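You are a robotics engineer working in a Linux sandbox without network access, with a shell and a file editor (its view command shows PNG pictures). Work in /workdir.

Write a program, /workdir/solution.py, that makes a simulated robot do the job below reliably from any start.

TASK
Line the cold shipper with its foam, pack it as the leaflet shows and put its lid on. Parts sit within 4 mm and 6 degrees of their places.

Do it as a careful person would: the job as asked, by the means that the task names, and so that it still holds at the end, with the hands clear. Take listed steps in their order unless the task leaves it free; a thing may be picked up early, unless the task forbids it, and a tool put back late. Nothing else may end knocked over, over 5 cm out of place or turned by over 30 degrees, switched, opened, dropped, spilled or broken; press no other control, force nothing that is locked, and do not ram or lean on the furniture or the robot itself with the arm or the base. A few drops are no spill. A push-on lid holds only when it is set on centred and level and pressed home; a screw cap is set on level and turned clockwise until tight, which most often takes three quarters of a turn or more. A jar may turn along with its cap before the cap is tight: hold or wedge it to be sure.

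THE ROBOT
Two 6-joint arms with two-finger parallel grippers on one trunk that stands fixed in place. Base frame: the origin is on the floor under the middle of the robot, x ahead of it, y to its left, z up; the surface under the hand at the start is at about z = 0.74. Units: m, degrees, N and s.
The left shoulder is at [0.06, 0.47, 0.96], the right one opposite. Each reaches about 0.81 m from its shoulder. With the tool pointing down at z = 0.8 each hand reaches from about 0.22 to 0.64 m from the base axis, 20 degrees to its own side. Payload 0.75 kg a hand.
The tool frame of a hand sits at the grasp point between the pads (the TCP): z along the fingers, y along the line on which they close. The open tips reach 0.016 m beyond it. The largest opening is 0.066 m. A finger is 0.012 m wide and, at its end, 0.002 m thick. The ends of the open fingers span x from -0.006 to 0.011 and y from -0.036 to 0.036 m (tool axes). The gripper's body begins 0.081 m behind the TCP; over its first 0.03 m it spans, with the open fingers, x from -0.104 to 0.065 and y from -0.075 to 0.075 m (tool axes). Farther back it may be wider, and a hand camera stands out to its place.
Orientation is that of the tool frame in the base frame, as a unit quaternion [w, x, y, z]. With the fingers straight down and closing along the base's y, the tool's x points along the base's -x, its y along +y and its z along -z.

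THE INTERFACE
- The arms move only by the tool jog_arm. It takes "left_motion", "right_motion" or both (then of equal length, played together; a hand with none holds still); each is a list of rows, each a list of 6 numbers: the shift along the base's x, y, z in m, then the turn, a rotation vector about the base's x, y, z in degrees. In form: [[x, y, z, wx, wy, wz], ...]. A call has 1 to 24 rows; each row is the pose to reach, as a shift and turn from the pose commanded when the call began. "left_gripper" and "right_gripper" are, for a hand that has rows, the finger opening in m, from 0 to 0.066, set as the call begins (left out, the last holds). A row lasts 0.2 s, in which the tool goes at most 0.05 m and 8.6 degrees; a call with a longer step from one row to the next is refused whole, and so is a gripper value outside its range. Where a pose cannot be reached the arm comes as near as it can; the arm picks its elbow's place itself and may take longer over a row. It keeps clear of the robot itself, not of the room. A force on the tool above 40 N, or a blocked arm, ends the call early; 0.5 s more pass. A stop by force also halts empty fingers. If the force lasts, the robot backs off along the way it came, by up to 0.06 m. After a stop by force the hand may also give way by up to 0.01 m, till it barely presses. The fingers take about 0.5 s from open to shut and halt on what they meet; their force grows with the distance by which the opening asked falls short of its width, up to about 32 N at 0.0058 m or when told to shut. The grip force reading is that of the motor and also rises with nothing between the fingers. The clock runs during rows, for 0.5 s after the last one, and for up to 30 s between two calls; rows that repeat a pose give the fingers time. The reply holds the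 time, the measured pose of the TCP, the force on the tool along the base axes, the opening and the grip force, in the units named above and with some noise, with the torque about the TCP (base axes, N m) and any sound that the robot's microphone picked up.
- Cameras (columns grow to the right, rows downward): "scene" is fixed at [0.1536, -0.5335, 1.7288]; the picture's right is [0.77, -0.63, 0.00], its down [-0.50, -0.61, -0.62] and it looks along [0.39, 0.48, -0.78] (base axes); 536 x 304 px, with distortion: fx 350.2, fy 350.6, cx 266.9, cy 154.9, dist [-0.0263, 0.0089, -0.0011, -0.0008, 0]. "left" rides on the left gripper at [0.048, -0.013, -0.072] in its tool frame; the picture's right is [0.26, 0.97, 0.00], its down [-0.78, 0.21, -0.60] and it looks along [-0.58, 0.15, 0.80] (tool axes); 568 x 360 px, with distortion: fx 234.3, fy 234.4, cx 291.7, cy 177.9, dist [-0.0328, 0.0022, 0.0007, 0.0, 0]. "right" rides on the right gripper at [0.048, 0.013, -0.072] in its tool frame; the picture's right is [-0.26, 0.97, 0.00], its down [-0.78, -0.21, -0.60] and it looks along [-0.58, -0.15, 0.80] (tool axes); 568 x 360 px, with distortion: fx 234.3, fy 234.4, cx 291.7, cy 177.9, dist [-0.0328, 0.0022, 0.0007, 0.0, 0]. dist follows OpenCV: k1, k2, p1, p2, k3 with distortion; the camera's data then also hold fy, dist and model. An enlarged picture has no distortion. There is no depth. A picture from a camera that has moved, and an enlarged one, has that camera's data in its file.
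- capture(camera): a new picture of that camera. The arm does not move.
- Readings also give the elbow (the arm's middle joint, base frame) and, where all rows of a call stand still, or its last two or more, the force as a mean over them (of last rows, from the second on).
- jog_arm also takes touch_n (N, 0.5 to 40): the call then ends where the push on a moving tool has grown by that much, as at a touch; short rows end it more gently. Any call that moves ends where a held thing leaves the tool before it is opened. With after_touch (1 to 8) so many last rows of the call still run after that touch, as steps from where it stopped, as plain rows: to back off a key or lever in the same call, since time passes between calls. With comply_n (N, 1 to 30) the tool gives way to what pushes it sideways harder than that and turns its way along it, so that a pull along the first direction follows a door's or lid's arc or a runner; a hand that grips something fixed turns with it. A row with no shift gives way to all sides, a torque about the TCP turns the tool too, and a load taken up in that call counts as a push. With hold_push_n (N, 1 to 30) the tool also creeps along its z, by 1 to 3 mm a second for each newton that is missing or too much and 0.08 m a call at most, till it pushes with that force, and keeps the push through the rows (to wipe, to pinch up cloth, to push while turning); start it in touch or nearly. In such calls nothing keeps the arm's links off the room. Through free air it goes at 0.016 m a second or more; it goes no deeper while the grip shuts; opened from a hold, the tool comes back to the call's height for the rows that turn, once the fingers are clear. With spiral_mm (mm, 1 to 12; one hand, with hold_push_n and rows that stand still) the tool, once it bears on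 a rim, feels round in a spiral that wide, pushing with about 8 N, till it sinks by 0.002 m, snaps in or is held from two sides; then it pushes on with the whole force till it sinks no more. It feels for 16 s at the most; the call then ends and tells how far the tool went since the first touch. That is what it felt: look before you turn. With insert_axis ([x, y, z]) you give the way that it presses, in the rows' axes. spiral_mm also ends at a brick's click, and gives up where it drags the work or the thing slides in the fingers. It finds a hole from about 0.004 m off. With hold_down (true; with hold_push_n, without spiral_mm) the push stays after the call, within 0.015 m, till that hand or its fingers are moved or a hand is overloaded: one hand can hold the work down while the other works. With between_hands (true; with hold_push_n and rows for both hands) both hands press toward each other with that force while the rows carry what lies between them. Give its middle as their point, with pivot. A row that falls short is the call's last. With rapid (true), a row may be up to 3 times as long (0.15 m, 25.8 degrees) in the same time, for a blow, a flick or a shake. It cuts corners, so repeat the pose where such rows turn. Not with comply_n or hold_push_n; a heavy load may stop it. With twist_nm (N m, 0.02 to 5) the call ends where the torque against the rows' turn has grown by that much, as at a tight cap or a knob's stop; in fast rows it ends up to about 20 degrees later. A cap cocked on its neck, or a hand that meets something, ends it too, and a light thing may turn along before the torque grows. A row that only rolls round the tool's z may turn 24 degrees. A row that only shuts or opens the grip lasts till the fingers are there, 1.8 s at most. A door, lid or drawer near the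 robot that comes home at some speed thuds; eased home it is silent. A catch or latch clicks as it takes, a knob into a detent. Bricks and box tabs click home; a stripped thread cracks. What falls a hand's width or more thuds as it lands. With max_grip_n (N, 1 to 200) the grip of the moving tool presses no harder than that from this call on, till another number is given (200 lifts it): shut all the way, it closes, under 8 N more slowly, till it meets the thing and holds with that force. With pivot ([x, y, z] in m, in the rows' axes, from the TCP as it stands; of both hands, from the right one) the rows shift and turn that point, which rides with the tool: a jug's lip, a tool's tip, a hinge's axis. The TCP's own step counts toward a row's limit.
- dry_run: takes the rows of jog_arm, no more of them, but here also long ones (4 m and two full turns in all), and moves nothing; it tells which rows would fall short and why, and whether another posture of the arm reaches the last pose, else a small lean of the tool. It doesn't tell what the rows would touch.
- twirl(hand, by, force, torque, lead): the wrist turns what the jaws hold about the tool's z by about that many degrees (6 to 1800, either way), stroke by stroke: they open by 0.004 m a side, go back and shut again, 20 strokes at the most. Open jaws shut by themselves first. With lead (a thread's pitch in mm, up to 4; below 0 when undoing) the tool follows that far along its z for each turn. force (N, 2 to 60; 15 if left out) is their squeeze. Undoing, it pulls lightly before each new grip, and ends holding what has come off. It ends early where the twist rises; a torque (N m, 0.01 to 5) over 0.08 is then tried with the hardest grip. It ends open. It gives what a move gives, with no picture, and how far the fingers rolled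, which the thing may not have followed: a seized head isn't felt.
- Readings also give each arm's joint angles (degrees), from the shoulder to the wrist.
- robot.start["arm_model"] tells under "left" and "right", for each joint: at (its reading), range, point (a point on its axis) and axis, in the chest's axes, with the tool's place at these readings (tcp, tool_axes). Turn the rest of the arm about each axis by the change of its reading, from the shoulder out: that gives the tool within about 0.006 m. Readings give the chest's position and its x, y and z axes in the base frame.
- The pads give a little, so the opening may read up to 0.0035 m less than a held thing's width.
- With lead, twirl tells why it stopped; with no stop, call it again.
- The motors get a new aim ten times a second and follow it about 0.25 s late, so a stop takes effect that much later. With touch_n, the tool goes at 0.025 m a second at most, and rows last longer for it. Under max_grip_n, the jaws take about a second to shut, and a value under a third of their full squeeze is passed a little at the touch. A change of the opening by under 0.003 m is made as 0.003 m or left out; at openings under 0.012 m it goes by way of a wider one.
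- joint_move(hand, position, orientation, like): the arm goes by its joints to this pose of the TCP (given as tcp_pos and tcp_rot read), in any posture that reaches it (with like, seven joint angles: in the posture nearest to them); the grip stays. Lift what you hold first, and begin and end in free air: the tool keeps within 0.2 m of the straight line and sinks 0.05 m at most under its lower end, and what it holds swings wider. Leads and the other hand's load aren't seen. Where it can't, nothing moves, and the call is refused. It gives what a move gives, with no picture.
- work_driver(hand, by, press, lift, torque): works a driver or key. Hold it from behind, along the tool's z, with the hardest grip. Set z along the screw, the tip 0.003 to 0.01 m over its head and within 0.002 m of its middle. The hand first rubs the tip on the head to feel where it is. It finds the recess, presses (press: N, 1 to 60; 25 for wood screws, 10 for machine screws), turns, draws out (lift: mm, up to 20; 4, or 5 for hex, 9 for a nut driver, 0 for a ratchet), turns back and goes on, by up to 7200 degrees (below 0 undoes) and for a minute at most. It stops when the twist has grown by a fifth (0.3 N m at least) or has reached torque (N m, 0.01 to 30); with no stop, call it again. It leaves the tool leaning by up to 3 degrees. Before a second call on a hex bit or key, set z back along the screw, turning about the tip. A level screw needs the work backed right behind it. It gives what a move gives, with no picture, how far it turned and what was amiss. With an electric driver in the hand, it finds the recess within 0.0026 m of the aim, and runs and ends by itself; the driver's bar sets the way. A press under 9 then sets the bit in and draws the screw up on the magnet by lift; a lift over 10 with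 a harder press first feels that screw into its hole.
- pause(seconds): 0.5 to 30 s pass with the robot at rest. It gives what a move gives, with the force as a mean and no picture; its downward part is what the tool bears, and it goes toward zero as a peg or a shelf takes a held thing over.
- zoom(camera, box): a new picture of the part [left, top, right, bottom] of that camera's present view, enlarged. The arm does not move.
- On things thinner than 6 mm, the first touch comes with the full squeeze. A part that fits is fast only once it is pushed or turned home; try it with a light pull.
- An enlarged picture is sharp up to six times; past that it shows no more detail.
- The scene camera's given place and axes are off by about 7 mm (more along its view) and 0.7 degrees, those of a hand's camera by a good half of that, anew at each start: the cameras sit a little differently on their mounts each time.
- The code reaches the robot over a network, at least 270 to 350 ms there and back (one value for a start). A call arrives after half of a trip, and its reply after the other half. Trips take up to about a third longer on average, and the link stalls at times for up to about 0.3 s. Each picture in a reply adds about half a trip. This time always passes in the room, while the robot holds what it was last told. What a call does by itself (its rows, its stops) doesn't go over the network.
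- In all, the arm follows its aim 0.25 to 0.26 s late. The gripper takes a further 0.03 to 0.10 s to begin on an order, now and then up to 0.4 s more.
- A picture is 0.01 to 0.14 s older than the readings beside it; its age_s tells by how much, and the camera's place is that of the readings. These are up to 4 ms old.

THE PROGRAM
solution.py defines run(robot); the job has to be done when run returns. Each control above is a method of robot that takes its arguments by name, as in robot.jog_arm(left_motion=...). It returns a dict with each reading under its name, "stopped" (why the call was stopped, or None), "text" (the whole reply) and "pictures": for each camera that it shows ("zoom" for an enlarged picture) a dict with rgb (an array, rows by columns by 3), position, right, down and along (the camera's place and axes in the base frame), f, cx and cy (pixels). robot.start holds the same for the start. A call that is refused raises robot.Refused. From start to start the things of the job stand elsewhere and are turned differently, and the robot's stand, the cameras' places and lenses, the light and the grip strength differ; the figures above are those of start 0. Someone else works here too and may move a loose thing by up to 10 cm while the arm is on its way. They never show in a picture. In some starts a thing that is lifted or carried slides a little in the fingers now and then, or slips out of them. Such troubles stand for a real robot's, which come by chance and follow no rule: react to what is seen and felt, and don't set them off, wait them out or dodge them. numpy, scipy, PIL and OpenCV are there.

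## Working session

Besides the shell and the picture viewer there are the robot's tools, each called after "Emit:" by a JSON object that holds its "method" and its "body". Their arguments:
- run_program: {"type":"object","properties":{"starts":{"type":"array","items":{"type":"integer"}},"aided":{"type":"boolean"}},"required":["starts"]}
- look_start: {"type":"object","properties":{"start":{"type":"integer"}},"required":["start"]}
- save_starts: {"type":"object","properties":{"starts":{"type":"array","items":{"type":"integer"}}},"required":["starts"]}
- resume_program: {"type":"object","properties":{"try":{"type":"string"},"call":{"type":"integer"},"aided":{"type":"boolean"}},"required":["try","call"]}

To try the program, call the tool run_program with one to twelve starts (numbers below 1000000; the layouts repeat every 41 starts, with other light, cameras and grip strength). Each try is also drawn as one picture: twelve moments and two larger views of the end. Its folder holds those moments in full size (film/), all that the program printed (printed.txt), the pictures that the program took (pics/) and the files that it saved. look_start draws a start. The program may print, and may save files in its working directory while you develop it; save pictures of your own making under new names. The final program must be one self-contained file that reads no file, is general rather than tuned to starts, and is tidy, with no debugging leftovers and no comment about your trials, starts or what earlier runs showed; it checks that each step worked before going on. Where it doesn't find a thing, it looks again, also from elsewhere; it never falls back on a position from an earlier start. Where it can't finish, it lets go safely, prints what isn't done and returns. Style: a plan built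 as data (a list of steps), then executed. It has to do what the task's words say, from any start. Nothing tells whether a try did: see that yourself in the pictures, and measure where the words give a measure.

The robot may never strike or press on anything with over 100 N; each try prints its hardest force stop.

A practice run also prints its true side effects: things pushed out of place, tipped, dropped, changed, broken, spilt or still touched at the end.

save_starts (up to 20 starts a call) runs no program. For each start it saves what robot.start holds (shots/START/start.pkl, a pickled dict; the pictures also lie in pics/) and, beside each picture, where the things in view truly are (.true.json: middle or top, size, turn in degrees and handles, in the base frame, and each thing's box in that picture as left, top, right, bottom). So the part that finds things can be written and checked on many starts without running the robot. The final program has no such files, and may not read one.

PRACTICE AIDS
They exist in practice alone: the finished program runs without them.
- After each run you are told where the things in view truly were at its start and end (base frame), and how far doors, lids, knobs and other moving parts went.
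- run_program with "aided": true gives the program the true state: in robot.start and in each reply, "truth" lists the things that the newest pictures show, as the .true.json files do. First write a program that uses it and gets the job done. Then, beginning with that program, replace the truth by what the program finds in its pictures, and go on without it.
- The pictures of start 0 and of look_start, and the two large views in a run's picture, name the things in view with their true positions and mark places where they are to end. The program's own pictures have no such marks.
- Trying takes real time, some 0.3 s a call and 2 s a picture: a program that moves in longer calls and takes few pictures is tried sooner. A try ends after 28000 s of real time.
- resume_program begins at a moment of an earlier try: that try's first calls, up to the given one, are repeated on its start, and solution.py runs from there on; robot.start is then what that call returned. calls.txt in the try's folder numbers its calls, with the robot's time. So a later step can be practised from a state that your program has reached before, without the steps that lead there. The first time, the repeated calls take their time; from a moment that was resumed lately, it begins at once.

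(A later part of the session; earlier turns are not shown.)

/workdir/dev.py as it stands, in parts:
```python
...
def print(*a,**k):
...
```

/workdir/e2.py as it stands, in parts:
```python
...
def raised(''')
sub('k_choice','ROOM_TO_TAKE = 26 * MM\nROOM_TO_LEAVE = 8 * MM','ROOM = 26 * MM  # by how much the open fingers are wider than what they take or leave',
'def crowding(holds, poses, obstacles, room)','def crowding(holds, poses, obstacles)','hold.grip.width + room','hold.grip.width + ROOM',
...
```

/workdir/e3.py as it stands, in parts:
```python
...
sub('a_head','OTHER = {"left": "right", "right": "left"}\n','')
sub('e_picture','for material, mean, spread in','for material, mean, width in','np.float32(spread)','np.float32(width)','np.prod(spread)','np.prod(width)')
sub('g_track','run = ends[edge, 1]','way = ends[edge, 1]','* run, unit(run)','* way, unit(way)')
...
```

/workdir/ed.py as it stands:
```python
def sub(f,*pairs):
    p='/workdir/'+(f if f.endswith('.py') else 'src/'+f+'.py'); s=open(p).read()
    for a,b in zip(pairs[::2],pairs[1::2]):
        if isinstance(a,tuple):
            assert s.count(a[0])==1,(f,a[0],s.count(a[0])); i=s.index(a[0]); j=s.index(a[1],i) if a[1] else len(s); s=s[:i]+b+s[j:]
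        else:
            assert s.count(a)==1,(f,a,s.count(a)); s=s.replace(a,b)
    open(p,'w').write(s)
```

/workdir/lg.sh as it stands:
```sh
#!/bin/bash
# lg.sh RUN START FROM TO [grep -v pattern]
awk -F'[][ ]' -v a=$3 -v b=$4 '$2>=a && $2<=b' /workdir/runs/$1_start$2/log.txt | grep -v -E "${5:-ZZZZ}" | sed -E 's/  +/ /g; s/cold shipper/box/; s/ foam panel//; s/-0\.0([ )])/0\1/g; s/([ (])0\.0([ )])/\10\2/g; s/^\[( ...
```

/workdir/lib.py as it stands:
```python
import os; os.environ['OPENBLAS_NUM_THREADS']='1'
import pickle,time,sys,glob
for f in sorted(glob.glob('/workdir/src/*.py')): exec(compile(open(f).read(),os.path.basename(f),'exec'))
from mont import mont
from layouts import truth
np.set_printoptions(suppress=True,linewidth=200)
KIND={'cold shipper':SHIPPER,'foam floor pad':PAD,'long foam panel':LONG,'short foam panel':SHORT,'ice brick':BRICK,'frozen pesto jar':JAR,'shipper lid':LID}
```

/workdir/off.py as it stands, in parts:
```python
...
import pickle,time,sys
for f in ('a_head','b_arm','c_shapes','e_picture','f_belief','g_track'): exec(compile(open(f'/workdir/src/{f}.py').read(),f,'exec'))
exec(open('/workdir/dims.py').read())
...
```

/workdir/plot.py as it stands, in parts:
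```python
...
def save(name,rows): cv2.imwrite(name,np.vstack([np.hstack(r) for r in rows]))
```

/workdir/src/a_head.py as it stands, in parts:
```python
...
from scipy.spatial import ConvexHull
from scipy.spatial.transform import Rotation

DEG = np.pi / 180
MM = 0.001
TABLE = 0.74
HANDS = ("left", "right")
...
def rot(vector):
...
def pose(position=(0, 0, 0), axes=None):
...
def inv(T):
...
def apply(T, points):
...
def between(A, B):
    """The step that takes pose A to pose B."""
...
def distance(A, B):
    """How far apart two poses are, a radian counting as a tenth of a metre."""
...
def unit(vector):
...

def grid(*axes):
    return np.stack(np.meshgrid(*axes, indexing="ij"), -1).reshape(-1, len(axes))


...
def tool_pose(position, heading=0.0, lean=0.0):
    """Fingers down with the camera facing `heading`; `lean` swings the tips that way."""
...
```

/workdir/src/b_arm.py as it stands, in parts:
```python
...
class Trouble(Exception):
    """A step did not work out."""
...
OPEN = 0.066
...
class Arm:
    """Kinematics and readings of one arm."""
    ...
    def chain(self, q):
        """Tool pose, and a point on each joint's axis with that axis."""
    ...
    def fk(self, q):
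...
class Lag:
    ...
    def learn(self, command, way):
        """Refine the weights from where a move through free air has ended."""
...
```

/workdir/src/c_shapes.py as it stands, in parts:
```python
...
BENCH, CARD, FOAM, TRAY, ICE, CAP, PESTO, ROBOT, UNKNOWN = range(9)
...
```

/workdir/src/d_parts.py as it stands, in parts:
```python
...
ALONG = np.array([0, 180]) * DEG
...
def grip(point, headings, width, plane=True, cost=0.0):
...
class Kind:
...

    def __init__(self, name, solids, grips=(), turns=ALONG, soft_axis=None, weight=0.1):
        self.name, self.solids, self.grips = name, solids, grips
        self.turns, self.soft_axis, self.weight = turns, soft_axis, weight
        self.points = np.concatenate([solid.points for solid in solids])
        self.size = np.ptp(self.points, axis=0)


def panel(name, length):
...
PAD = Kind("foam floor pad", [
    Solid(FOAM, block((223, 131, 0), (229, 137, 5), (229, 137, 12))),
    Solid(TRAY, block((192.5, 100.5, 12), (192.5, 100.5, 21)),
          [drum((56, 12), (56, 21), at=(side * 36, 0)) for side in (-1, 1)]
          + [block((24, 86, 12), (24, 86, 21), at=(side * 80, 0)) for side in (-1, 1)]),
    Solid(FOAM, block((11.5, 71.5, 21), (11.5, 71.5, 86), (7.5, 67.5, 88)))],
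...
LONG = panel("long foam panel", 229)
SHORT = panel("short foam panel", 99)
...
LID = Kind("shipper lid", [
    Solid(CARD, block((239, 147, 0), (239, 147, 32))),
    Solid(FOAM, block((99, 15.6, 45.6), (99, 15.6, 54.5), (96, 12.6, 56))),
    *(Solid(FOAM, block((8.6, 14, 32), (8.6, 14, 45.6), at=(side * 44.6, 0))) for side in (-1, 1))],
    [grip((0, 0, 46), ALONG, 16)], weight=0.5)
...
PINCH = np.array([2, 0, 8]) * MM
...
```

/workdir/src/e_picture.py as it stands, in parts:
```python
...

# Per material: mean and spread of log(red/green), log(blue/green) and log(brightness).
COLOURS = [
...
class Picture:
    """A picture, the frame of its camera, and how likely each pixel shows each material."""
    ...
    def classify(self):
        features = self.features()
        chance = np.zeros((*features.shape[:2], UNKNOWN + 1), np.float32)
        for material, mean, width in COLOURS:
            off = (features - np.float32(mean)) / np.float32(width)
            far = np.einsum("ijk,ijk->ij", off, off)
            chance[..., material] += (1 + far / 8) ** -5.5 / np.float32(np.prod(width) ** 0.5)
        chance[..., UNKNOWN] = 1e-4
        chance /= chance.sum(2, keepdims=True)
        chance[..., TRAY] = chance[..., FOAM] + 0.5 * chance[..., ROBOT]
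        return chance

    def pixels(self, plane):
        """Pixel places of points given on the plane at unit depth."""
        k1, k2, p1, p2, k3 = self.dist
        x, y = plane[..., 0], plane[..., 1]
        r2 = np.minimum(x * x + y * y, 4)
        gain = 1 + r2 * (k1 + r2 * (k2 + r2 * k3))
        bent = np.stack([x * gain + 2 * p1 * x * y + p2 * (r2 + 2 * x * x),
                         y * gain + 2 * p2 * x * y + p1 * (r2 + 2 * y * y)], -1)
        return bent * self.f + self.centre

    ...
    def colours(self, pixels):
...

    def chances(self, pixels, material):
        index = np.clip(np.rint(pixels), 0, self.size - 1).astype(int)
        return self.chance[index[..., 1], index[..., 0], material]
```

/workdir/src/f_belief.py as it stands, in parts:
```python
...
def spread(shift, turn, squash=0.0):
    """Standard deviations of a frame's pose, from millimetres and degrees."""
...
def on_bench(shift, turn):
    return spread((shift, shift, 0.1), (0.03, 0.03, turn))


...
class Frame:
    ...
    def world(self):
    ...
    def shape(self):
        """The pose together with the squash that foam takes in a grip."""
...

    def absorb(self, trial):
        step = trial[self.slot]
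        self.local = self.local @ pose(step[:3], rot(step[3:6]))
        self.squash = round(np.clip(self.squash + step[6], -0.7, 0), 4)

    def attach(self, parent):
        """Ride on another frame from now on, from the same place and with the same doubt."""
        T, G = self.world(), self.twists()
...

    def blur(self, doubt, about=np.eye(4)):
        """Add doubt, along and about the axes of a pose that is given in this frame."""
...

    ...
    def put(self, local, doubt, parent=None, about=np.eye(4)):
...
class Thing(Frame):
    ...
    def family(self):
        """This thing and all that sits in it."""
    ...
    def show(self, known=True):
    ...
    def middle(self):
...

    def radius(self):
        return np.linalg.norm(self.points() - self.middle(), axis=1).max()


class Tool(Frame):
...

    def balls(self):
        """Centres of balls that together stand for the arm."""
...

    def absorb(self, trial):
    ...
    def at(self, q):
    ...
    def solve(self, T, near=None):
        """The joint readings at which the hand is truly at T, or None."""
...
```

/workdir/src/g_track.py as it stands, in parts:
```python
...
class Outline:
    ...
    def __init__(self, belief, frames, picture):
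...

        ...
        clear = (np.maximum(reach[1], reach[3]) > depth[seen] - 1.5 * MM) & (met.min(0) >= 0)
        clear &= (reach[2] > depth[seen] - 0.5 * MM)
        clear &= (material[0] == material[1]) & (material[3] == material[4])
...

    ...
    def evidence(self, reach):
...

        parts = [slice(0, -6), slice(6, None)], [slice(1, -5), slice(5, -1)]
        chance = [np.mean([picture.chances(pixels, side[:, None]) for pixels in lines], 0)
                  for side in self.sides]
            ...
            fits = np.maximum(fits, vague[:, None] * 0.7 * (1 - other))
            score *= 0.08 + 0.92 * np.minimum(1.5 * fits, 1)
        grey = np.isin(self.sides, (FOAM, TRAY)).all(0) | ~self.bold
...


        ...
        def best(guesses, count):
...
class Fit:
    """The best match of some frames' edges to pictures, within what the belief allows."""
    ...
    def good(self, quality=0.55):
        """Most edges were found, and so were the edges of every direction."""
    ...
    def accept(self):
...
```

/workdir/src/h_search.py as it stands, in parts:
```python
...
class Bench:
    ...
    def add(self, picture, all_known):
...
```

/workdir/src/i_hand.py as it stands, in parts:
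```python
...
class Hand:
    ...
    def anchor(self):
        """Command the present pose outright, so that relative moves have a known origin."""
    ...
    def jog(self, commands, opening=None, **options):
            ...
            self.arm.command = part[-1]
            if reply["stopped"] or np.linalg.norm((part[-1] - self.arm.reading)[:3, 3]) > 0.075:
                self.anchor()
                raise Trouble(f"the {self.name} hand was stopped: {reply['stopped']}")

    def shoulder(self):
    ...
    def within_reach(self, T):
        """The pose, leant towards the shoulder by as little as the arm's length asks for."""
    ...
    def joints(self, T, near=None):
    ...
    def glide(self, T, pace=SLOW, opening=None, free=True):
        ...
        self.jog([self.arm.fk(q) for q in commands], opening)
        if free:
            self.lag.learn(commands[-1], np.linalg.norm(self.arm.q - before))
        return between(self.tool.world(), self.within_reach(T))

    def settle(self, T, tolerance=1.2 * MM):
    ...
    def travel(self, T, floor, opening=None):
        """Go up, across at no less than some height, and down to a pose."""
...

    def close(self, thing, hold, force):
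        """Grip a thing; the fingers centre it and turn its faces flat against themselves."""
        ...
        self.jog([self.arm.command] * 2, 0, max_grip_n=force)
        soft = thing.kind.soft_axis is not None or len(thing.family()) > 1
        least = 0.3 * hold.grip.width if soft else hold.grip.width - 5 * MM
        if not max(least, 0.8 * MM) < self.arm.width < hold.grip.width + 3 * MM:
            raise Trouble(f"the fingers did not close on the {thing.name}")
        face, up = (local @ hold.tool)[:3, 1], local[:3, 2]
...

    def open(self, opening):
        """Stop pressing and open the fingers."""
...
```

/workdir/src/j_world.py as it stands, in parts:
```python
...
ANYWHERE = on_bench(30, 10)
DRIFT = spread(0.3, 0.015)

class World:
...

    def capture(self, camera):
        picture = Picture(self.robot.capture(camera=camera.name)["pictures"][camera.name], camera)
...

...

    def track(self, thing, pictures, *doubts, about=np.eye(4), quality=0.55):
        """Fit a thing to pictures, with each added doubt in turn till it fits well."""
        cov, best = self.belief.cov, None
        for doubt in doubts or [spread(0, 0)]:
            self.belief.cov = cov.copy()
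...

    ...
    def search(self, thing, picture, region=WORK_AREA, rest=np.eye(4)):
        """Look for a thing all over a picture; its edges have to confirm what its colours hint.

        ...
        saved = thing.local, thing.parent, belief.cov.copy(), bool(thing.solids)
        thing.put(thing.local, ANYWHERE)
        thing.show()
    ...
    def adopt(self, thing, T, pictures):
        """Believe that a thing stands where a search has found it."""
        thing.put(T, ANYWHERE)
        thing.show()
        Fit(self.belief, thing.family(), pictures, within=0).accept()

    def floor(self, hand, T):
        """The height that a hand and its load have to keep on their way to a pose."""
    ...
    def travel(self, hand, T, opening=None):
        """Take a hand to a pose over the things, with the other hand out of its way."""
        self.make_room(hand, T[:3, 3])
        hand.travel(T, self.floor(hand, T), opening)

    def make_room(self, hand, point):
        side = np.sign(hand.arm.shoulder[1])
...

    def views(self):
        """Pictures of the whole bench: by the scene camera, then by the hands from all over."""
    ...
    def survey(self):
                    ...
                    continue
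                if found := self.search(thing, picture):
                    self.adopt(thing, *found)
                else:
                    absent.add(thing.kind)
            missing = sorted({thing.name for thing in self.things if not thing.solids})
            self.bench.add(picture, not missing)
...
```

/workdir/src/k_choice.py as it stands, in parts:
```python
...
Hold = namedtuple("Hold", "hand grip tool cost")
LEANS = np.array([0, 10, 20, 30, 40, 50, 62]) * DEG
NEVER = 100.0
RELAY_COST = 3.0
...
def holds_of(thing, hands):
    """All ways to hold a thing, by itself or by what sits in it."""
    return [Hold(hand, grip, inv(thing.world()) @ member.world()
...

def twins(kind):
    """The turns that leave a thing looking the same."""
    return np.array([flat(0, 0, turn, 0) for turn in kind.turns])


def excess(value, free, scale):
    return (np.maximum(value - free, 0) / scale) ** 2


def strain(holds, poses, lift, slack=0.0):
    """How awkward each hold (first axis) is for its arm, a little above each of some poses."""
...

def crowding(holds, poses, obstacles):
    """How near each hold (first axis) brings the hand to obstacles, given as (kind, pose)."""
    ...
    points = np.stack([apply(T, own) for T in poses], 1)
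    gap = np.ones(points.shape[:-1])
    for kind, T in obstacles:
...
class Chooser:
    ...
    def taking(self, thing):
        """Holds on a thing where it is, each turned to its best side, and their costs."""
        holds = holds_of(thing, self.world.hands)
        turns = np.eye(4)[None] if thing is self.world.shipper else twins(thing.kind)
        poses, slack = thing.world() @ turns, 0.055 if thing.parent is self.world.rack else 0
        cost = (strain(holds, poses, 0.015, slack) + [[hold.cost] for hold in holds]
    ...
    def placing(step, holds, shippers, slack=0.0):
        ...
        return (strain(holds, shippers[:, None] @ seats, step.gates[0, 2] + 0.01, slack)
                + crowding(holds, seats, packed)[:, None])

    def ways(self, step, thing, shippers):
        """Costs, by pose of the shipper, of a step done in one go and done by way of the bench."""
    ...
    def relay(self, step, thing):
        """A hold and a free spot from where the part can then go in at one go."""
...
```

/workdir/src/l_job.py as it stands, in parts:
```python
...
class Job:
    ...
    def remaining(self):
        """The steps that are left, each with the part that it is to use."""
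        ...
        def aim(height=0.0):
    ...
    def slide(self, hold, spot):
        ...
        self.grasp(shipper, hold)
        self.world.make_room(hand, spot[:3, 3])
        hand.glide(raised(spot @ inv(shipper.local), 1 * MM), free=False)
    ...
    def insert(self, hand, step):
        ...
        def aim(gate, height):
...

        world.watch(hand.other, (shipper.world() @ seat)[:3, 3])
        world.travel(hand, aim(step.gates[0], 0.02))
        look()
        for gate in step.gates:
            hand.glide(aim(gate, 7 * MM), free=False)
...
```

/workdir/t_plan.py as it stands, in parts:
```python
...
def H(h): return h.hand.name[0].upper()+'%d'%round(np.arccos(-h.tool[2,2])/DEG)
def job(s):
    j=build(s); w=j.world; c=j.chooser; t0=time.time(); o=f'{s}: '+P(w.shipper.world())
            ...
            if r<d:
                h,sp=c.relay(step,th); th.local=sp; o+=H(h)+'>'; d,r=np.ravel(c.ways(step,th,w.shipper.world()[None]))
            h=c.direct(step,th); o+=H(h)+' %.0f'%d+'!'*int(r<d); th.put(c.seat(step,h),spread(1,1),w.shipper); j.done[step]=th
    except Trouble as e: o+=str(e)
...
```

```bash
cd /workdir && d=runs/016_start1/v; e=runs/016_start10/v; python3 mont.py m.png 3 1.0 $d/176.jpg $d/177.jpg $d/179.jpg $e/265.jpg $e/266.jpg $e/267.jpg; cat > a_col.py <<'E'
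from lib import *
D={}
for f in sorted(glob.glob('runs/*/colours.pkl')):
    for pid,cam,m,ft in pickle.load(open(f,'rb')):
        if '016_start15' in f and pid>95: continue
        for k in set(m): D.setdefault(k,[]).append(ft[m==k][:60].astype(np.float32))
D={k:np.concatenate(v) for k,v in D.items()}
names='BENCH CARD FOAM TRAY ICE CAP PESTO ROBOT UNKNOWN'.split()
class P: pass
def post(X):
    p=P(); p.features=lambda:X[None]; return Picture.classify(p)[0]
if __name__=='__main__':
  import plot; rows=[[],[]]
  for k in sorted(D):
    if k==UNKNOWN: continue
    X=D[k]; c=post(X); print(names[k],len(X),c.mean(0).round(2))
    X=X[np.random.permutation(len(X))[:1500]]
    rows[0].append(plot.panel([(X[:,0],X[:,1],(0,0,0))],names[k],w=220,xr=(-1.5,1),yr=(-1.6,.9))); rows[1].append(plot.panel([(X[:,2]-4,X[:,1],(0,0,0))],'b vs bright-4',w=220,xr=(-1.5,1.7),yr=(-1.6,.9)))
  plot.save('fric.png',rows)
E
python3 a_col.py
```

```text
BENCH 28629 [0.92 0.01 0.   0.01 0.   0.   0.04 0.01 0.  ]
CARD 27385 [0.   0.97 0.01 0.01 0.01 0.   0.01 0.01 0.  ]
FOAM 32768 [0.01 0.15 0.77 0.79 0.01 0.   0.01 0.05 0.  ]
TRAY 6894 [0.01 0.34 0.45 0.54 0.   0.   0.01 0.18 0.  ]
ICE 12161 [0.   0.   0.07 0.08 0.91 0.   0.   0.01 0.  ]
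CAP 4235 [0.06 0.   0.   0.   0.   0.93 0.01 0.   0.  ]
PESTO 2741 [0.02 0.05 0.15 0.16 0.   0.   0.75 0.02 0.  ]
ROBOT 14291 [0.01 0.04 0.01 0.47 0.   0.   0.02 0.92 0.  ]
```

View /workdir/m.png

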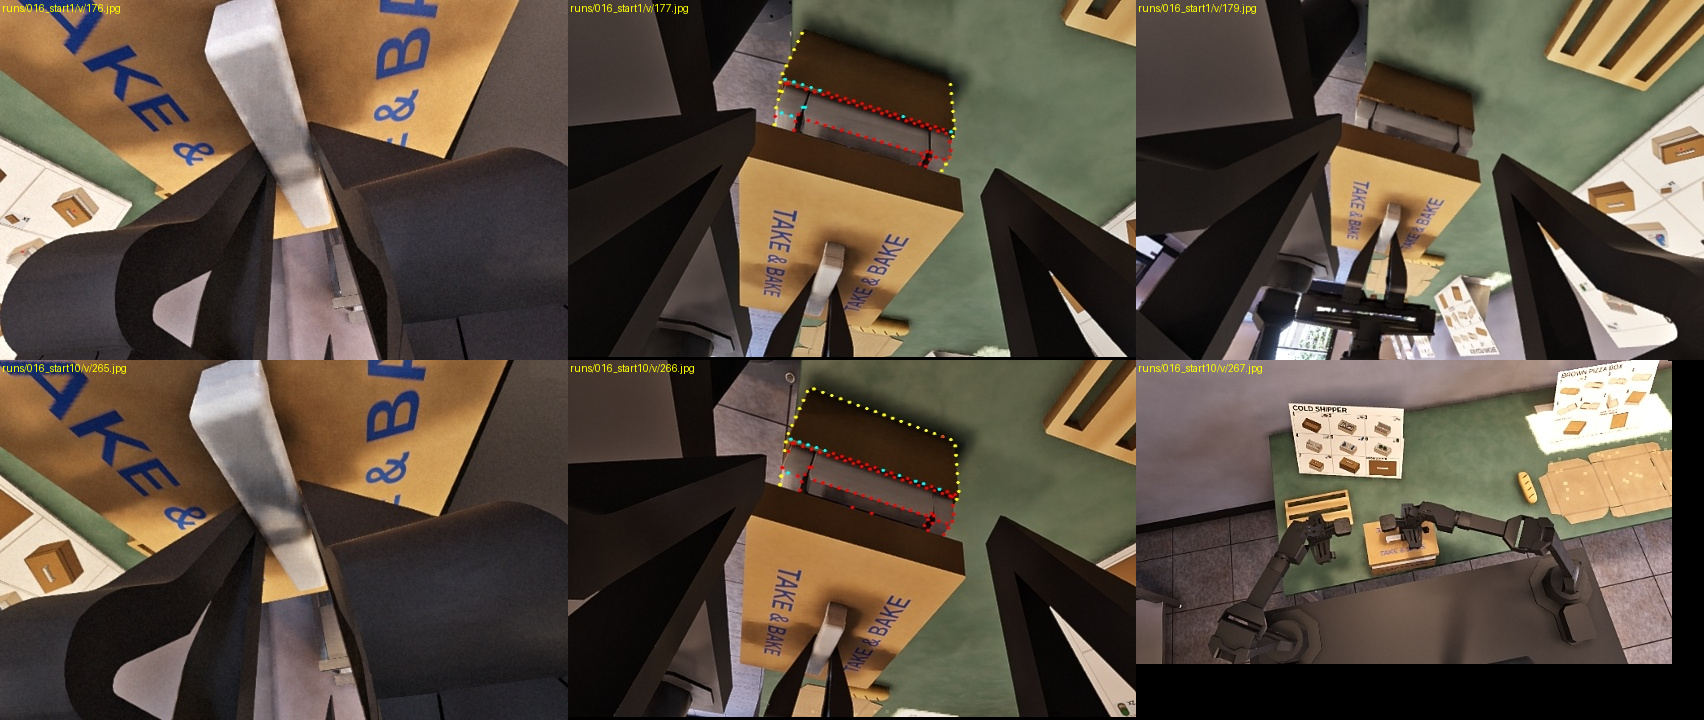

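View /workdir/fric.png

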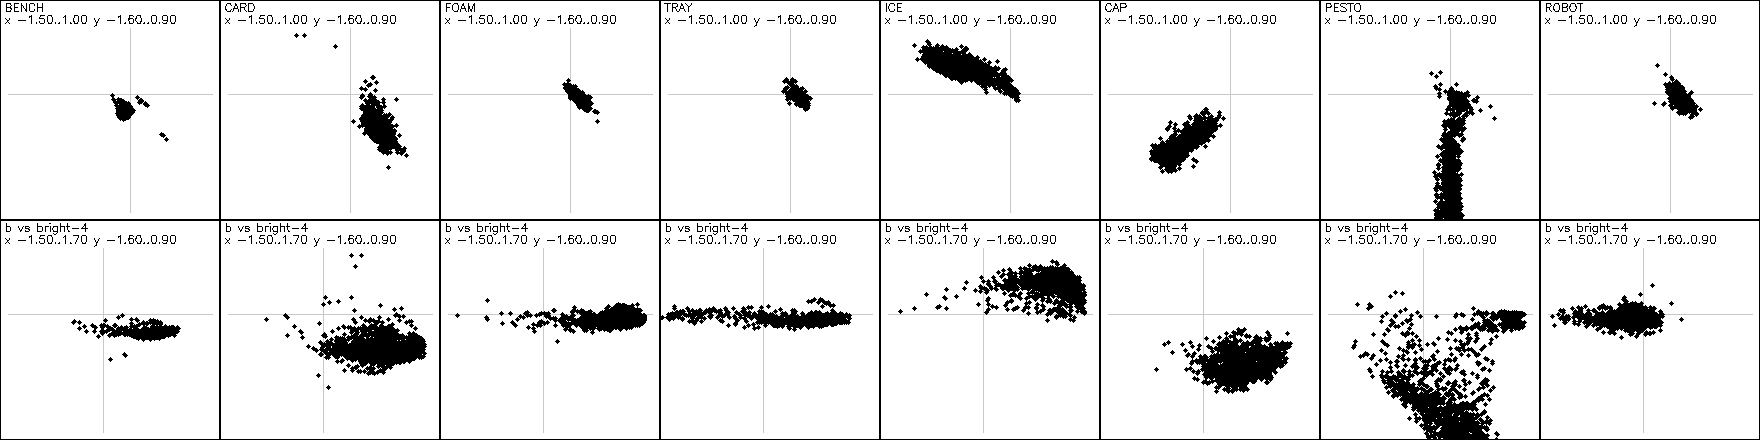

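```bash
cd /workdir && cat > a_col2.py <<'E'
from a_col import *
def gmm(X,K):
    rng=np.random.default_rng(0); best=None
    for rep in range(3):
        mu=X[rng.choice(len(X),K)].astype(float); sd=np.tile(X.std(0),(K,1)); w=np.ones(K)/K
        for it in range(60):
            far=(((X[:,None]-mu)/sd)**2).sum(2); p=w*(1+far/8)**-5.5/sd.prod(1); L=np.log(p.sum(1)+1e-2).mean(); r=p/(p.sum(1,keepdims=True)+1e-2); u=r*11/(8+far)
            w=r.mean(0); mu=u.T@X/u.sum(0)[:,None]; sd=np.sqrt(np.einsum('nk,nkj->kj',u,(X[:,None]-mu)**2)/r.sum(0)[:,None]+1e-4)
        if best is None or L>best[0]: best=L,w,mu,sd
    return best[1:]
for k,K in ((0,2),(1,3),(2,4),(3,2),(4,3),(5,2),(6,3),(7,2)):
    X=D[k][::3]
    for w,m,s in zip(*gmm(X,K)): print(names[k],round(w,2),m.round(2),s.round(2))
E
python3 a_col2.py; ./lg.sh 016 10 0 500 glide | grep -c search; ./lg.sh 016 10 30 500 glide | grep -B3 -m9 search | grep -E "fit.*\[[a-z0-9]+, |search" | cut -c1-110
```

```text
BENCH 0.9 [-0.06 -0.25  4.86] [0.03 0.03 0.11]
BENCH 0.1 [-0.08 -0.24  4.45] [0.04 0.05 0.28]
CARD 0.55 [ 0.41 -0.52  4.74] [0.05 0.09 0.29]
CARD 0.2 [ 0.26 -0.28  4.93] [0.05 0.08 0.2 ]
CARD 0.24 [ 0.25 -0.47  5.4 ] [0.04 0.06 0.08]
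FOAM 0.26 [ 0.06 -0.06  5.48] [0.02 0.02 0.07]
FOAM 0.14 [0.02 0.05 5.31] [0.03 0.04 0.14]
FOAM 0.32 [ 0.1  -0.08  5.28] [0.02 0.04 0.12]
FOAM 0.29 [ 0.16 -0.11  4.87] [0.03 0.05 0.31]
TRAY 0.12 [ 0.09 -0.    3.68] [0.05 0.05 0.8 ]
TRAY 0.87 [ 0.14 -0.09  4.83] [0.02 0.03 0.24]
ICE 0.23 [-0.53  0.25  5.42] [0.15 0.05 0.08]
ICE 0.14 [-0.12  0.17  4.98] [0.12 0.11 0.47]
ICE 0.63 [-0.76  0.45  5.08] [0.15 0.07 0.29]
CAP 0.43 [-0.43 -0.56  4.77] [0.1  0.11 0.34]
CAP 0.57 [-0.69 -0.79  4.53] [0.09 0.08 0.26]
PESTO 0.19 [ 0.07 -0.07  5.32] [0.06 0.08 0.18]
PESTO 0.45 [ 0.   -1.01  4.06] [0.07 0.33 0.4 ]
PESTO 0.35 [ 0.04 -1.57  4.59] [0.06 0.19 0.23]
ROBOT 0.68 [ 0.15 -0.1   3.84] [0.04 0.05 0.19]
ROBOT 0.32 [ 0.1  -0.01  3.69] [0.05 0.06 0.34]
40
38 fit foam floor pad [l19, s20, r21] q0.49 w0.52 s68 z8.0 BAD d(-40.9 -32.0 0 0.0 0 0.7) err(10.6 -0.8 0) yaw
40 search foam floor pad 22 (0.327 0.387) -89
72 fit box [l32, s33, r34] q0.66 w0.63 s75 z1.8 d(-0.1 0 0 0 0 0) err(-0.9 -1.3 0) yaw 0.3 tilt 0.0/0
72 fit box [l32, s33, r34] q0.66 w0.63 s75 z1.8 d(-0.1 0 0 0 0 0) err(-0.9 -1.3 0) yaw 0.3 tilt 0.0/0
73 search box 35 none
75 search box 36 none
77 search box 38 (0.316 0.043) -92
95 fit box [l44, s45, r46] q0.67 w0.58 s78 z2.8 d(-0.2 -0.8 0 0 0 0) err(-2.3 -0.4 0.1) yaw 0.4 tilt 0.1/0
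98 search box 47 none
101 search box 50 none
103 search box 53 (0.314 0.043) -91
107 fit box [l55, s56, r57] q0.65 w0.60 s78 z2.8 d(0.2 0.2 0.1 0 0 0) err(-1.4 -0.8 0.1) yaw 0.5 tilt 0.0/0
110 search box 58 none
113 search box 61 none
```

```bash
cd /workdir && cat > a_cl.py <<'E'
from lib import *
for f in sorted(glob.glob('runs/01[46]*/moves.pkl')):
    M=pickle.load(open(f,'rb')); st=int(f.split('start')[1].split('/')[0])
    start=pickle.load(open(f'shots/{st}/start.pkl','rb'))
    arms={h:Arm(h,start) for h in HANDS}; Q={h:arms[h].q for h in HANDS}; out=[]
    def balls(h):
        T,P,_=arms[h].chain(Q[h]); k=np.array([*P[[1,2,4]],T[:3,3]]); return np.linspace(k[:-1],k[1:],9).transpose(1,0,2).reshape(-1,3)
    for h,q0,qt,C,q,free,load,W in M:
        Q[h]=q; d=np.linalg.norm(balls('left')[:,None]-balls('right'),axis=2); out.append((round(float(d.min()),3),*map(int,np.unravel_index(d.argmin(),d.shape)),round(float(between(arms[h].fk(q),arms[h].fk(qt))[2]/MM))))
    print(st,sorted(set(out))[:4])
E
python3 a_cl.py; grep -h TEXT runs/01[46]*/log.txt | sed -E 's/^\[[0-9 ]+\]//; s/[0-9.]+/N/g' | sort | uniq -c | cut -c1-220
```

```text
2 [(0.183, 26, 26, 0), (0.185, 26, 25, 0), (0.227, 22, 26, 1), (0.229, 24, 26, -3)]
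3 [(0.073, 25, 26, 1), (0.117, 26, 26, 2), (0.129, 21, 26, 1), (0.139, 24, 26, -1)]
6 [(0.23, 20, 26, -1), (0.23, 20, 26, 0), (0.231, 20, 26, -5), (0.231, 20, 26, -1)]
9 [(0.198, 23, 26, 0), (0.198, 25, 26, 0), (0.199, 24, 26, 0), (0.199, 24, 26, 2)]
1 [(0.217, 21, 26, 1), (0.217, 22, 26, -1), (0.217, 24, 26, -1), (0.217, 25, 26, -2)]
10 [(0.219, 25, 26, -1), (0.219, 25, 26, 0), (0.22, 23, 26, 0), (0.22, 25, 26, 1)]
15 [(0.078, 24, 26, 36), (0.099, 21, 26, 2), (0.141, 25, 26, 0), (0.152, 21, 26, 1)]
5 [(0.104, 25, 26, -2), (0.119, 21, 26, -1), (0.2, 26, 26, -1), (0.222, 22, 26, 0)]
8 [(0.233, 26, 26, 1), (0.235, 26, 26, -1), (0.24, 25, 26, -1), (0.242, 25, 26, 0)]
      1  TEXT jog_arm ['heard: thud', 'stopped in row N (right hand): the held thing left the tool; the commanded pose is now the measured one']
      1  TEXT jog_arm ['left hand out of reach, approached as far as the arm can: row N (row N: the arm would meet the other arm; short by N m and N degrees)']
      1  TEXT jog_arm ['stopped in row N (left hand): the force on the tool passed its limit at N N (the readings are from after the stop); the commanded pose is now the measured one']
      2  TEXT jog_arm ['stops so far: N, the hardest at N N', 'stopped in row N (left hand): the force on the tool passed its limit at N N (the readings are from after the stop); the commanded pose is now the measured on
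     20  TEXT jog_arm ['stops so far: N, the hardest at N N']
      2  TEXT joint_move ['stops so far: N, the hardest at N N']
```

```bash
cd /workdir && ./lg.sh 016 5 369 372 | cut -c1-120; cat > e4.py <<'E'
from ed import sub
sub('e_picture',('# Per material: mean','ALBEDO'),'''# Mean and spread of log(red/green), log(blue/green) and log(brightness), and how well such a
# colour suits each material. Greys are shared: shaded foam looks like the robot.
COLOURS = [
    ((-0.08, -0.24, 4.9), (0.07, 0.07, 0.4), {BENCH: 1}),
    ((-0.18, -0.28, 4.4), (0.10, 0.09, 0.45), {BENCH: 1}),
    ((0.28, -0.45, 5.3), (0.08, 0.14, 0.3), {CARD: 1}),
    ((0.45, -0.62, 4.6), (0.12, 0.20, 0.5), {CARD: 1}),
    ((0.26, -0.26, 4.8), (0.06, 0.08, 0.3), {CARD: 1, FOAM: 0.3, TRAY: 0.3}),
    ((0.07, -0.05, 5.3), (0.05, 0.06, 0.3), {FOAM: 1, TRAY: 1, PESTO: 0.4}),
    ((-0.10, 0.14, 5.2), (0.06, 0.07, 0.3), {FOAM: 1, TRAY: 1, ICE: 0.4}),
    ((0.14, -0.09, 4.7), (0.05, 0.06, 0.3), {FOAM: 0.9, TRAY: 1, CARD: 0.3, ROBOT: 0.2}),
    ((0.11, -0.05, 3.7), (0.09, 0.09, 0.4), {ROBOT: 1, TRAY: 0.7, FOAM: 0.45}),
    ((-0.85, 0.42, 5.1), (0.30, 0.15, 0.5), {ICE: 1}),
    ((-0.40, 0.20, 5.4), (0.17, 0.08, 0.3), {ICE: 1}),
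    ((-0.65, -0.75, 4.7), (0.18, 0.18, 0.45), {CAP: 1}),
    ((-0.37, -0.52, 5.0), (0.10, 0.11, 0.4), {CAP: 1}),
    ((0.00, -1.15, 4.3), (0.10, 0.40, 0.5), {PESTO: 1}),
]
''',
('        chance = np.zeros((*features','    def pixels'),'''        density, suits = [], np.zeros((len(COLOURS), UNKNOWN + 1), np.float32)
        for row, (mean, width, materials) in zip(suits, COLOURS):
            off = (features - np.float32(mean)) / np.float32(width)
            far = np.einsum("ijk,ijk->ij", off, off)
            density.append((1 + far / 8) ** -5.5 / np.float32(np.prod(width) ** 0.5))
            row[list(materials)] = list(materials.values())
        density = np.dstack(density)
        return density @ suits / (density.sum(2, keepdims=True) + np.float32(1e-4))

''',
'''    def chances(self, pixels, material):
''','''    def chances(self, pixels, material, strictness=2):
''','index[..., 0], material]','index[..., 0], material] ** strictness')
sub('g_track','picture.chances(pixels, side[:, None])','picture.chances(pixels, side[:, None], 1)',
'clear &= (reach[2] > depth[seen] - 0.5 * MM)','clear &= (reach[2] > depth[seen] - 0.5 * MM) | (met[2] == 0)',
'np.minimum(1.5 * fits, 1)','np.minimum(1.6 * fits, 1)')
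sub('f_belief','return spread((shift, shift, 0.1), (0.03, 0.03, turn))','return spread((shift, shift, 0), (0, 0, turn))',
('    def attach(self','    def blur'),'',
'''    def radius(self):''','''    def level(self):
        """A level pose at the middle of this thing, in its own frame."""
        return inv(self.world()) @ pose(self.middle())

    def radius(self):''',
('    def balls(self):','    def absorb(self, trial):\n        super'),'''    def balls(self, q=None):
        """Centres of balls that together stand for the arm, as it is or at other readings."""
        T, points, _ = self.chain() if q is None else self.arm.chain(q + self.offsets)
        knots = np.array([points[1] - (0, 0, 0.1), *points[[1, 2, 4]], apply(T, (0, 0, -0.13))])
        return np.linspace(knots[:-1], knots[1:], 7).reshape(-1, 3)

    def sweep(self, q):
        """Points that the arm and its hand pass on the way to other readings."""
        return np.concatenate([np.r_[self.balls(via), [self.at(via)[:3, 3]]]
                               for via in np.linspace(self.q, q, 4)])

''')
sub('d_parts','turns=ALONG, soft_axis=None, weight=0.1):','turns=ALONG, soft_axis=None, weight=0.1):',
'''        self.size = np.ptp(self.points, axis=0)
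''','''        self.size = _, width, height = np.ptp(self.points, axis=0)
        on_side = pose((0, height / 2, width / 2), rot((90 * DEG, 0, 0)))
        self.rests = [np.eye(4), on_side] if width < height else [np.eye(4)]
''')
sub('i_hand',
'''            if reply["stopped"] or np.linalg.norm((part[-1] - self.arm.reading)[:3, 3]) > 0.075:
                self.anchor()
                raise Trouble(f"the {self.name} hand was stopped: {reply['stopped']}")
''','''            short = "out of reach" in reply["text"] or distance(part[-1], self.arm.reading) > 0.06
            if reply["stopped"] or short:
                self.anchor()
                raise Trouble(reply["stopped"] or f"the {self.name} hand fell short")
''',
'''        if free:
            self.lag.learn(commands[-1], np.linalg.norm(self.arm.q - before))
        return between(self.tool.world(), self.within_reach(T))
''','''        miss = between(self.tool.world(), self.within_reach(T))
        if free and np.linalg.norm(miss[:3]) > 0.012:
            self.anchor()
            raise Trouble(f"the {self.name} hand was held back")
        if free:
            self.lag.learn(commands[-1], np.linalg.norm(self.arm.q - before))
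        return miss
''',
'''        soft = thing.kind.soft_axis is not None or len(thing.family()) > 1
        least = 0.3 * hold.grip.width if soft else hold.grip.width - 5 * MM
        if not max(least, 0.8 * MM) < self.arm.width < hold.grip.width + 3 * MM:
''','''        if not self.grips(hold):
''',
'''    def close(self''','''    def grips(self, hold):
        """Whether the fingers stand as far apart as they should in a hold."""
        return 0.3 * hold.grip.width < self.arm.width < hold.grip.width + 4 * MM

    def close(self''')
sub('j_world',
'''*doubts, about=np.eye(4), quality=0.55):''','''*doubts, about=None, quality=0.55):''',
'''        cov, best = self.belief.cov, None
''','''        cov, best, about = self.belief.cov, None, thing.level() if about is None else about
''',
'thing.put(thing.local, ANYWHERE)','thing.put(thing.local, ANYWHERE, about=inv(rest))',
'''        thing.put(T, ANYWHERE)
        thing.show()
        Fit(self.belief, thing.family(), pictures, within=0).accept()
''','''        thing.put(T, spread(0, 0))
        thing.blur(ANYWHERE, thing.level())
        thing.show()
        fit = Fit(self.belief, thing.family(), pictures, within=0)
        if fit.good():
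            fit.accept()
''',
'self.make_room(hand, T[:3, 3])','self.make_room(hand, T)',
('    def make_room','    def views'),'''    def make_room(self, hand, T):
        """See to it that the other hand is clear of a hand's way to a pose."""
        way = hand.tool.sweep(hand.joints(T))
        if cdist(way, hand.other.tool.sweep(hand.other.arm.q)).min() < ELBOW_ROOM - 0.02:
            self.watch(hand.other, T[:3, 3], way)

    def watch(self, hand, point, way=None):
        """Hold a hand with its camera facing a point, clear of the other arm and of its way."""
        shoulder, here = hand.arm.shoulder[:2], hand.tool.world()
        other = hand.other.tool.sweep(hand.other.arm.q)
        least = min(0.13, cdist(hand.tool.sweep(hand.arm.q), other).min() - 0.01)
        posts = grid(np.arange(0.25, 0.5, 0.04), shoulder[1] + np.arange(-0.52, 0.53, 0.04))
        out, sight = posts - shoulder, point[:2] - posts
        radius, away = np.linalg.norm([out, sight], axis=2)
        cost = (((away - 0.3) / 0.05) ** 2 + excess(np.abs(radius - 0.42), 0.1, 0.04)
                - np.sum(unit(out) * unit(sight), 1) + 3 * np.hypot(*(posts - here[:2, 3]).T))
        for k in np.argsort(cost):
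            T = tool_pose((*posts[k], 1.0), np.arctan2(*sight[k, ::-1]), 15 * DEG)
            q = hand.tool.solve(T)
            if q is None or cdist(hand.tool.sweep(q), other).min() < least:
                continue
            there = np.r_[hand.tool.balls(q), [T[:3, 3]]]
            if cdist(there, other if way is None else way).min() > ELBOW_ROOM:
                if distance(here, T) > 0.05:
                    hand.travel(T, self.floor(hand, T), None if hand.load else OPEN)
                return
        raise Trouble(f"the {hand.name} hand cannot get out of the way")

''',
'DRIFT = spread','ELBOW_ROOM = 0.21\nDRIFT = spread',
'''                if found := self.search(thing, picture):
                    self.adopt(thing, *found)
                else:
                    absent.add(thing.kind)
''','''                for rest in thing.kind.rests[:1 + (count > 0)]:
                    if found := self.search(thing, picture, rest=rest):
                        self.adopt(thing, *found)
                        break
                else:
                    absent.add(thing.kind)
''')
sub('a_head','from scipy.spatial.transform','from scipy.spatial.distance import cdist\nfrom scipy.spatial.transform',
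'def grid(','''def excess(value, free, scale):
    return (np.maximum(value - free, 0) / scale) ** 2


def grid(''')
sub('k_choice',('def excess(','def strain'),'',
'[0, 10, 20, 30, 40, 50, 62]','[0, 10, 20, 30, 40, 50, 62, 74]',
('    """All ways to hold a thing, by','\n\ndef twins'),'''    """All ways to hold a thing; the shipper can also be held by the pad in it."""
    members = [member for member in thing.family() if member is thing or member.kind is PAD]
    return [Hold(hand, spot, inv(thing.world()) @ member.world()
                 @ tool_pose(spot.point, heading, lean) @ pose(-PINCH),
                 spot.cost + (lean / (30 * DEG)) ** 2)
            for member, hand in product(members, hands) for spot in member.kind.grips
            for heading, lean in product(spot.headings, LEANS)]
''',
'gap = np.ones(points.shape[:-1])','gap = points[..., 2] - ground',
'def crowding(holds, poses, obstacles):','def crowding(holds, poses, obstacles, ground=TABLE):',
'crowding(holds, seats, packed)','crowding(holds, seats, packed, ground=0)',
'''        holds = holds_of(thing, self.world.hands)
''','''        if hand := self.world.holder(thing):
            return [hand.hold], np.zeros(1)
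        holds = holds_of(thing, self.world.hands)
''',
'0.055 if thing.parent is self.world.rack else 0','SLACK.get(thing.kind, 0)',
'NEVER = 100.0','''SLACK = {LONG: 0.055, SHORT: 0.055, PAD: 0.05, LID: 0.09}  # reach won by a slanted grip
NEVER = 100.0''')
sub('j_world','''    def capture(self''','''    def holder(self, thing):
        return next((hand for hand in self.hands if hand.load is thing), None)

    def capture(self''')
sub('l_job','self.world.make_room(hand, spot[:3, 3])','self.world.make_room(hand, spot @ inv(shipper.local))',
'''        world.watch(hand.other, (shipper.world() @ seat)[:3, 3])
        world.travel(hand, aim(step.gates[0], 0.02))
''','''        world.travel(hand, aim(step.gates[0], 0.02))
        world.watch(hand.other, (shipper.world() @ seat)[:3, 3])
''')
sub('t_plan.py',"            if r<d:\n","""            if min(d,r)>=NEVER and (sl:=c.slide(j.remaining())):
                w.shipper.local=sl[1]; o+='SLIDE'+H(sl[0])+'w%d'%(sl[0].grip.width/MM)+P(sl[1]); d,r=np.ravel(c.ways(step,th,w.shipper.world()[None]))
            if r<d:
""","h,sp=c.relay(step,th); th.local=sp; o+=H(h)+'>'","h,sp=c.relay(step,th); o+=H(h)+TL(h,th)+'>'; th.local=sp","o+=H(h)+' %.0f'%d","o+=H(h)+TL(h,th)+' %.0f'%d",
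"def job(s):","""def TL(h,th):
    T=th.world()@h.tool; a=np.linalg.norm(between(T,h.hand.within_reach(T)))/DEG; return '~%d'%a if a>1 else ''
def job(s):""")
E
python3 e4.py && python3 build.py dev && python3 t_plan.py | sed -E 's/ [0-9]+s//g; s/ \|/|/g'
```

```text
369 TEXT jog_arm [heard: thud, stopped in row 6 (right hand): the held thing left the tool; the commanded pose is now th
370 PRINT the right hand was stopped: stopped in row 6 (right hand): the held thing left the tool; the commanded pose is
372 glide l (265 226 999) by (0 0 0) miss (-0.2 0.8 0.1 0.1 0.1 -0.1) F (-0 3 1) w65.8
1923 lines
long lines [940, 941, 1191, 1231, 1405, 1481, 1488, 1754]
0: (0.44 0.05 -7)L10(0.38 0.09 -97)|L20 3|L10 5|L10 7|L10 2|L0 1|R0>L20 2|R10>L20 5|R0>L10 4|R0>L10 4!|R40~22 10
1: (0.42 0.10 56)L0(0.33 0.07 86)|L0 3|L0 5|L0 5|L0 0|L10 2|R40 4|R0 4|R40>L0 2|R50>L0 2|R20 1
2: (0.48 0.08 -43)L10(0.32 0.06 -88)|L0 3|L0 5|L0 5|L20 3|L0 1|R0 3|R40 4|R0 3|R30>L0 2|R20 1
3: (0.41 0.14 164)L0(0.37 0.11 74)|L0 3|L0 5|L0 5|L0 0|L10 1|L20 4|R0>L20 2|R0>L10 4|R0>L10 4|R30 2
4: (0.47 0.15 -110)L0(0.41 0.15 -110)|L20 3|L0 6|L0 7|L0 1|L0 1|R20>L20 2|R0>L20 3|R0>L0 2|R0>L0 3|R50~12 8
5: (0.54 0.05 1)L20(0.43 0.12 -89)|L20 3|L20 7|L10~11 10|L20 2|L0 1|L30 4|R0>L30 6!|R0>L10 4|R0>L10 4|R50 5
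6: (0.47 0.11 146)L10(0.34 0.07 86)|L0 3|L0 5|L10 5|L0 0|L10 2|R40 4|R0 3|R40>L0 2|R10 4|R20 1
7: (0.51 -0.01 -98)R20(0.39 -0.01 -22)|L20 3|L10 5|L30 7|SLIDER10w12(0.36 0.00 7)L20 2|L0 0|R30 3|R0 2|R10 4|R0 2|R10 1
8: (0.42 0.01 -109)L0(0.36 -0.00 -109)|L20 3|L20 7|L10 6|L30 4|L0 0|R0 2|R30 3|R0 2|R10 5|R10 0
9: (0.43 0.05 3)L0(0.36 0.02 3)|L20 3|L0 5|L20 7|L20 2|L0 0|R30 4|R0 3|R40>L0 3|R0 3|R20 1
10: (0.41 0.05 -62)L0(0.33 0.05 -91)|L20 3|L10 5|L0 5|L20 3|L0 0|R0 2|R40 3|R0 2|R30>L10 4|R20 1
11: (0.58 0.09 87)L20(0.49 0.10 117)|L20 3|L10 5|L20 7|L0 0|SLIDEL10w12(0.41 0.22 117)L0 1|R10>L0 2|R0>L10 1|L0 3|R10>L0 1|R10>L30 2
12: (0.57 0.10 29)L10(0.42 0.14 0)|L20 3|L0 5|L10 7|L10 2|L0 1|L40 3|R10>L0 3|R0>L0 2|R0>L0 2|R20>L40 2
13: (0.52 0.01 57)R0(0.35 -0.00 72)|L20 3|L0 5|L30 7|L0 0|L30 4|R30 2|R0 2|R10 4|R0 1|R10 0
14: (0.46 0.08 -106)L0(0.38 0.11 -91)|L20 3|L0 5|L10 7|L10 2|L0 1|R0>L20 2|R0>L20 5|R0>L10 4|R0>L10 4|R40 2
15: (0.51 -0.04 12)R20(0.36 0.06 72)|L20 3|L0 5|L20 6|L0 0|L10 2|L20 4|R0 3|R30>L10 4|R10 4|R20 2
16: (0.46 0.01 25)L0(0.37 -0.00 -4)|L20 3|L0 5|L30 7|L30 4|L0 0|R20 3|R0 2|R10 4|R0 2|R30 2
17: (0.54 0.07 -167)L10(0.42 0.10 178)|L20 3|L10 6|L10 7|L0 0|L20 3|R0>L10 3|R0>L20 2|R0>L10 4|R0>L10 4|R20>L40 3
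18: (0.42 0.12 -26)L0(0.33 0.11 -87)|L0 3|L0 5|L0 5|L10 1|L0 1|R0>L20 2|R0>L10 5|R0>L10 4|R0>L10 4|R30 1
19: (0.55 0.12 -114)L0(0.41 0.18 -24)|L20 3|L0 5|L0 7|L0 2|L0 1|L30 3|R30>L0 2|L0 1|L0 2|R30~3>L30 1
20: (0.46 0.17 -10)L0(0.35 0.11 19)|L0 3|L0 5|L0 6|L0 0|L0 0|L10 1|L30 4|R0>L0 2|R0>L0 2|R40 2
21: (0.48 0.12 -163)L0(0.42 0.13 -178)|L20 3|L10 5|L10 7|L0 0|L10 2|L10 4|R0>L20 2|R40>L0 2|R0>L0 2|R30>L40 2
22: (0.45 0.03 180)L0(0.37 -0.00 180)|L20 3|L30 8|L10 5|L0 0|L30 4|R0 3|R30 3|R0 2|R10 5|R20 1
23: (0.44 0.12 -8)|L20 3|L0 5|L20 7|L30 4|L0 0|R10>L20 2|R0>L0 3|R74>L0 3|R0>L0 2|R10>L40 3
24: (0.49 0.08 9)L0(0.37 0.02 9)|L20 3|L0 5|L30 8|L20 2|L0 0|R30 4|R0 3|R30>L0 3|R0 4|R20 2
25: (0.46 0.10 87)L0(0.41 0.12 72)|L20 3|L0 5|L10 7|L0 0|L10 1|L20 3|R0>L20 2|R0>L10 4|R0>L10 4|R40 3
26: (0.47 0.09 -9)L10(0.39 0.10 -99)|L20 3|L10 6|L10 7|L10 2|L0 1|R0>L20 2|R0>L20 4|R0>L10 4|R0>L10 4|R40 2
27: (0.44 0.15 51)|L20 3|L0 6|L0 8|L0 0|L0 1|L20 4|L30 4|R0>L0 3|R0>L0 3|R50 4
28: (0.53 0.04 -110)L20(0.41 0.10 175)|L20 3|L10 6|L10 7|L0 0|L20 3|R0>L0 3|R10>L30 105!|L20>L0 1|R0>L10 4|R10>L40 3!
29: (0.42 0.16 110)|L20 3|L0 5|L0 7|L0 0|L10 2|L10 5|L30 4|R0>L0 2|R0>L0 2|R20>L40 3
```

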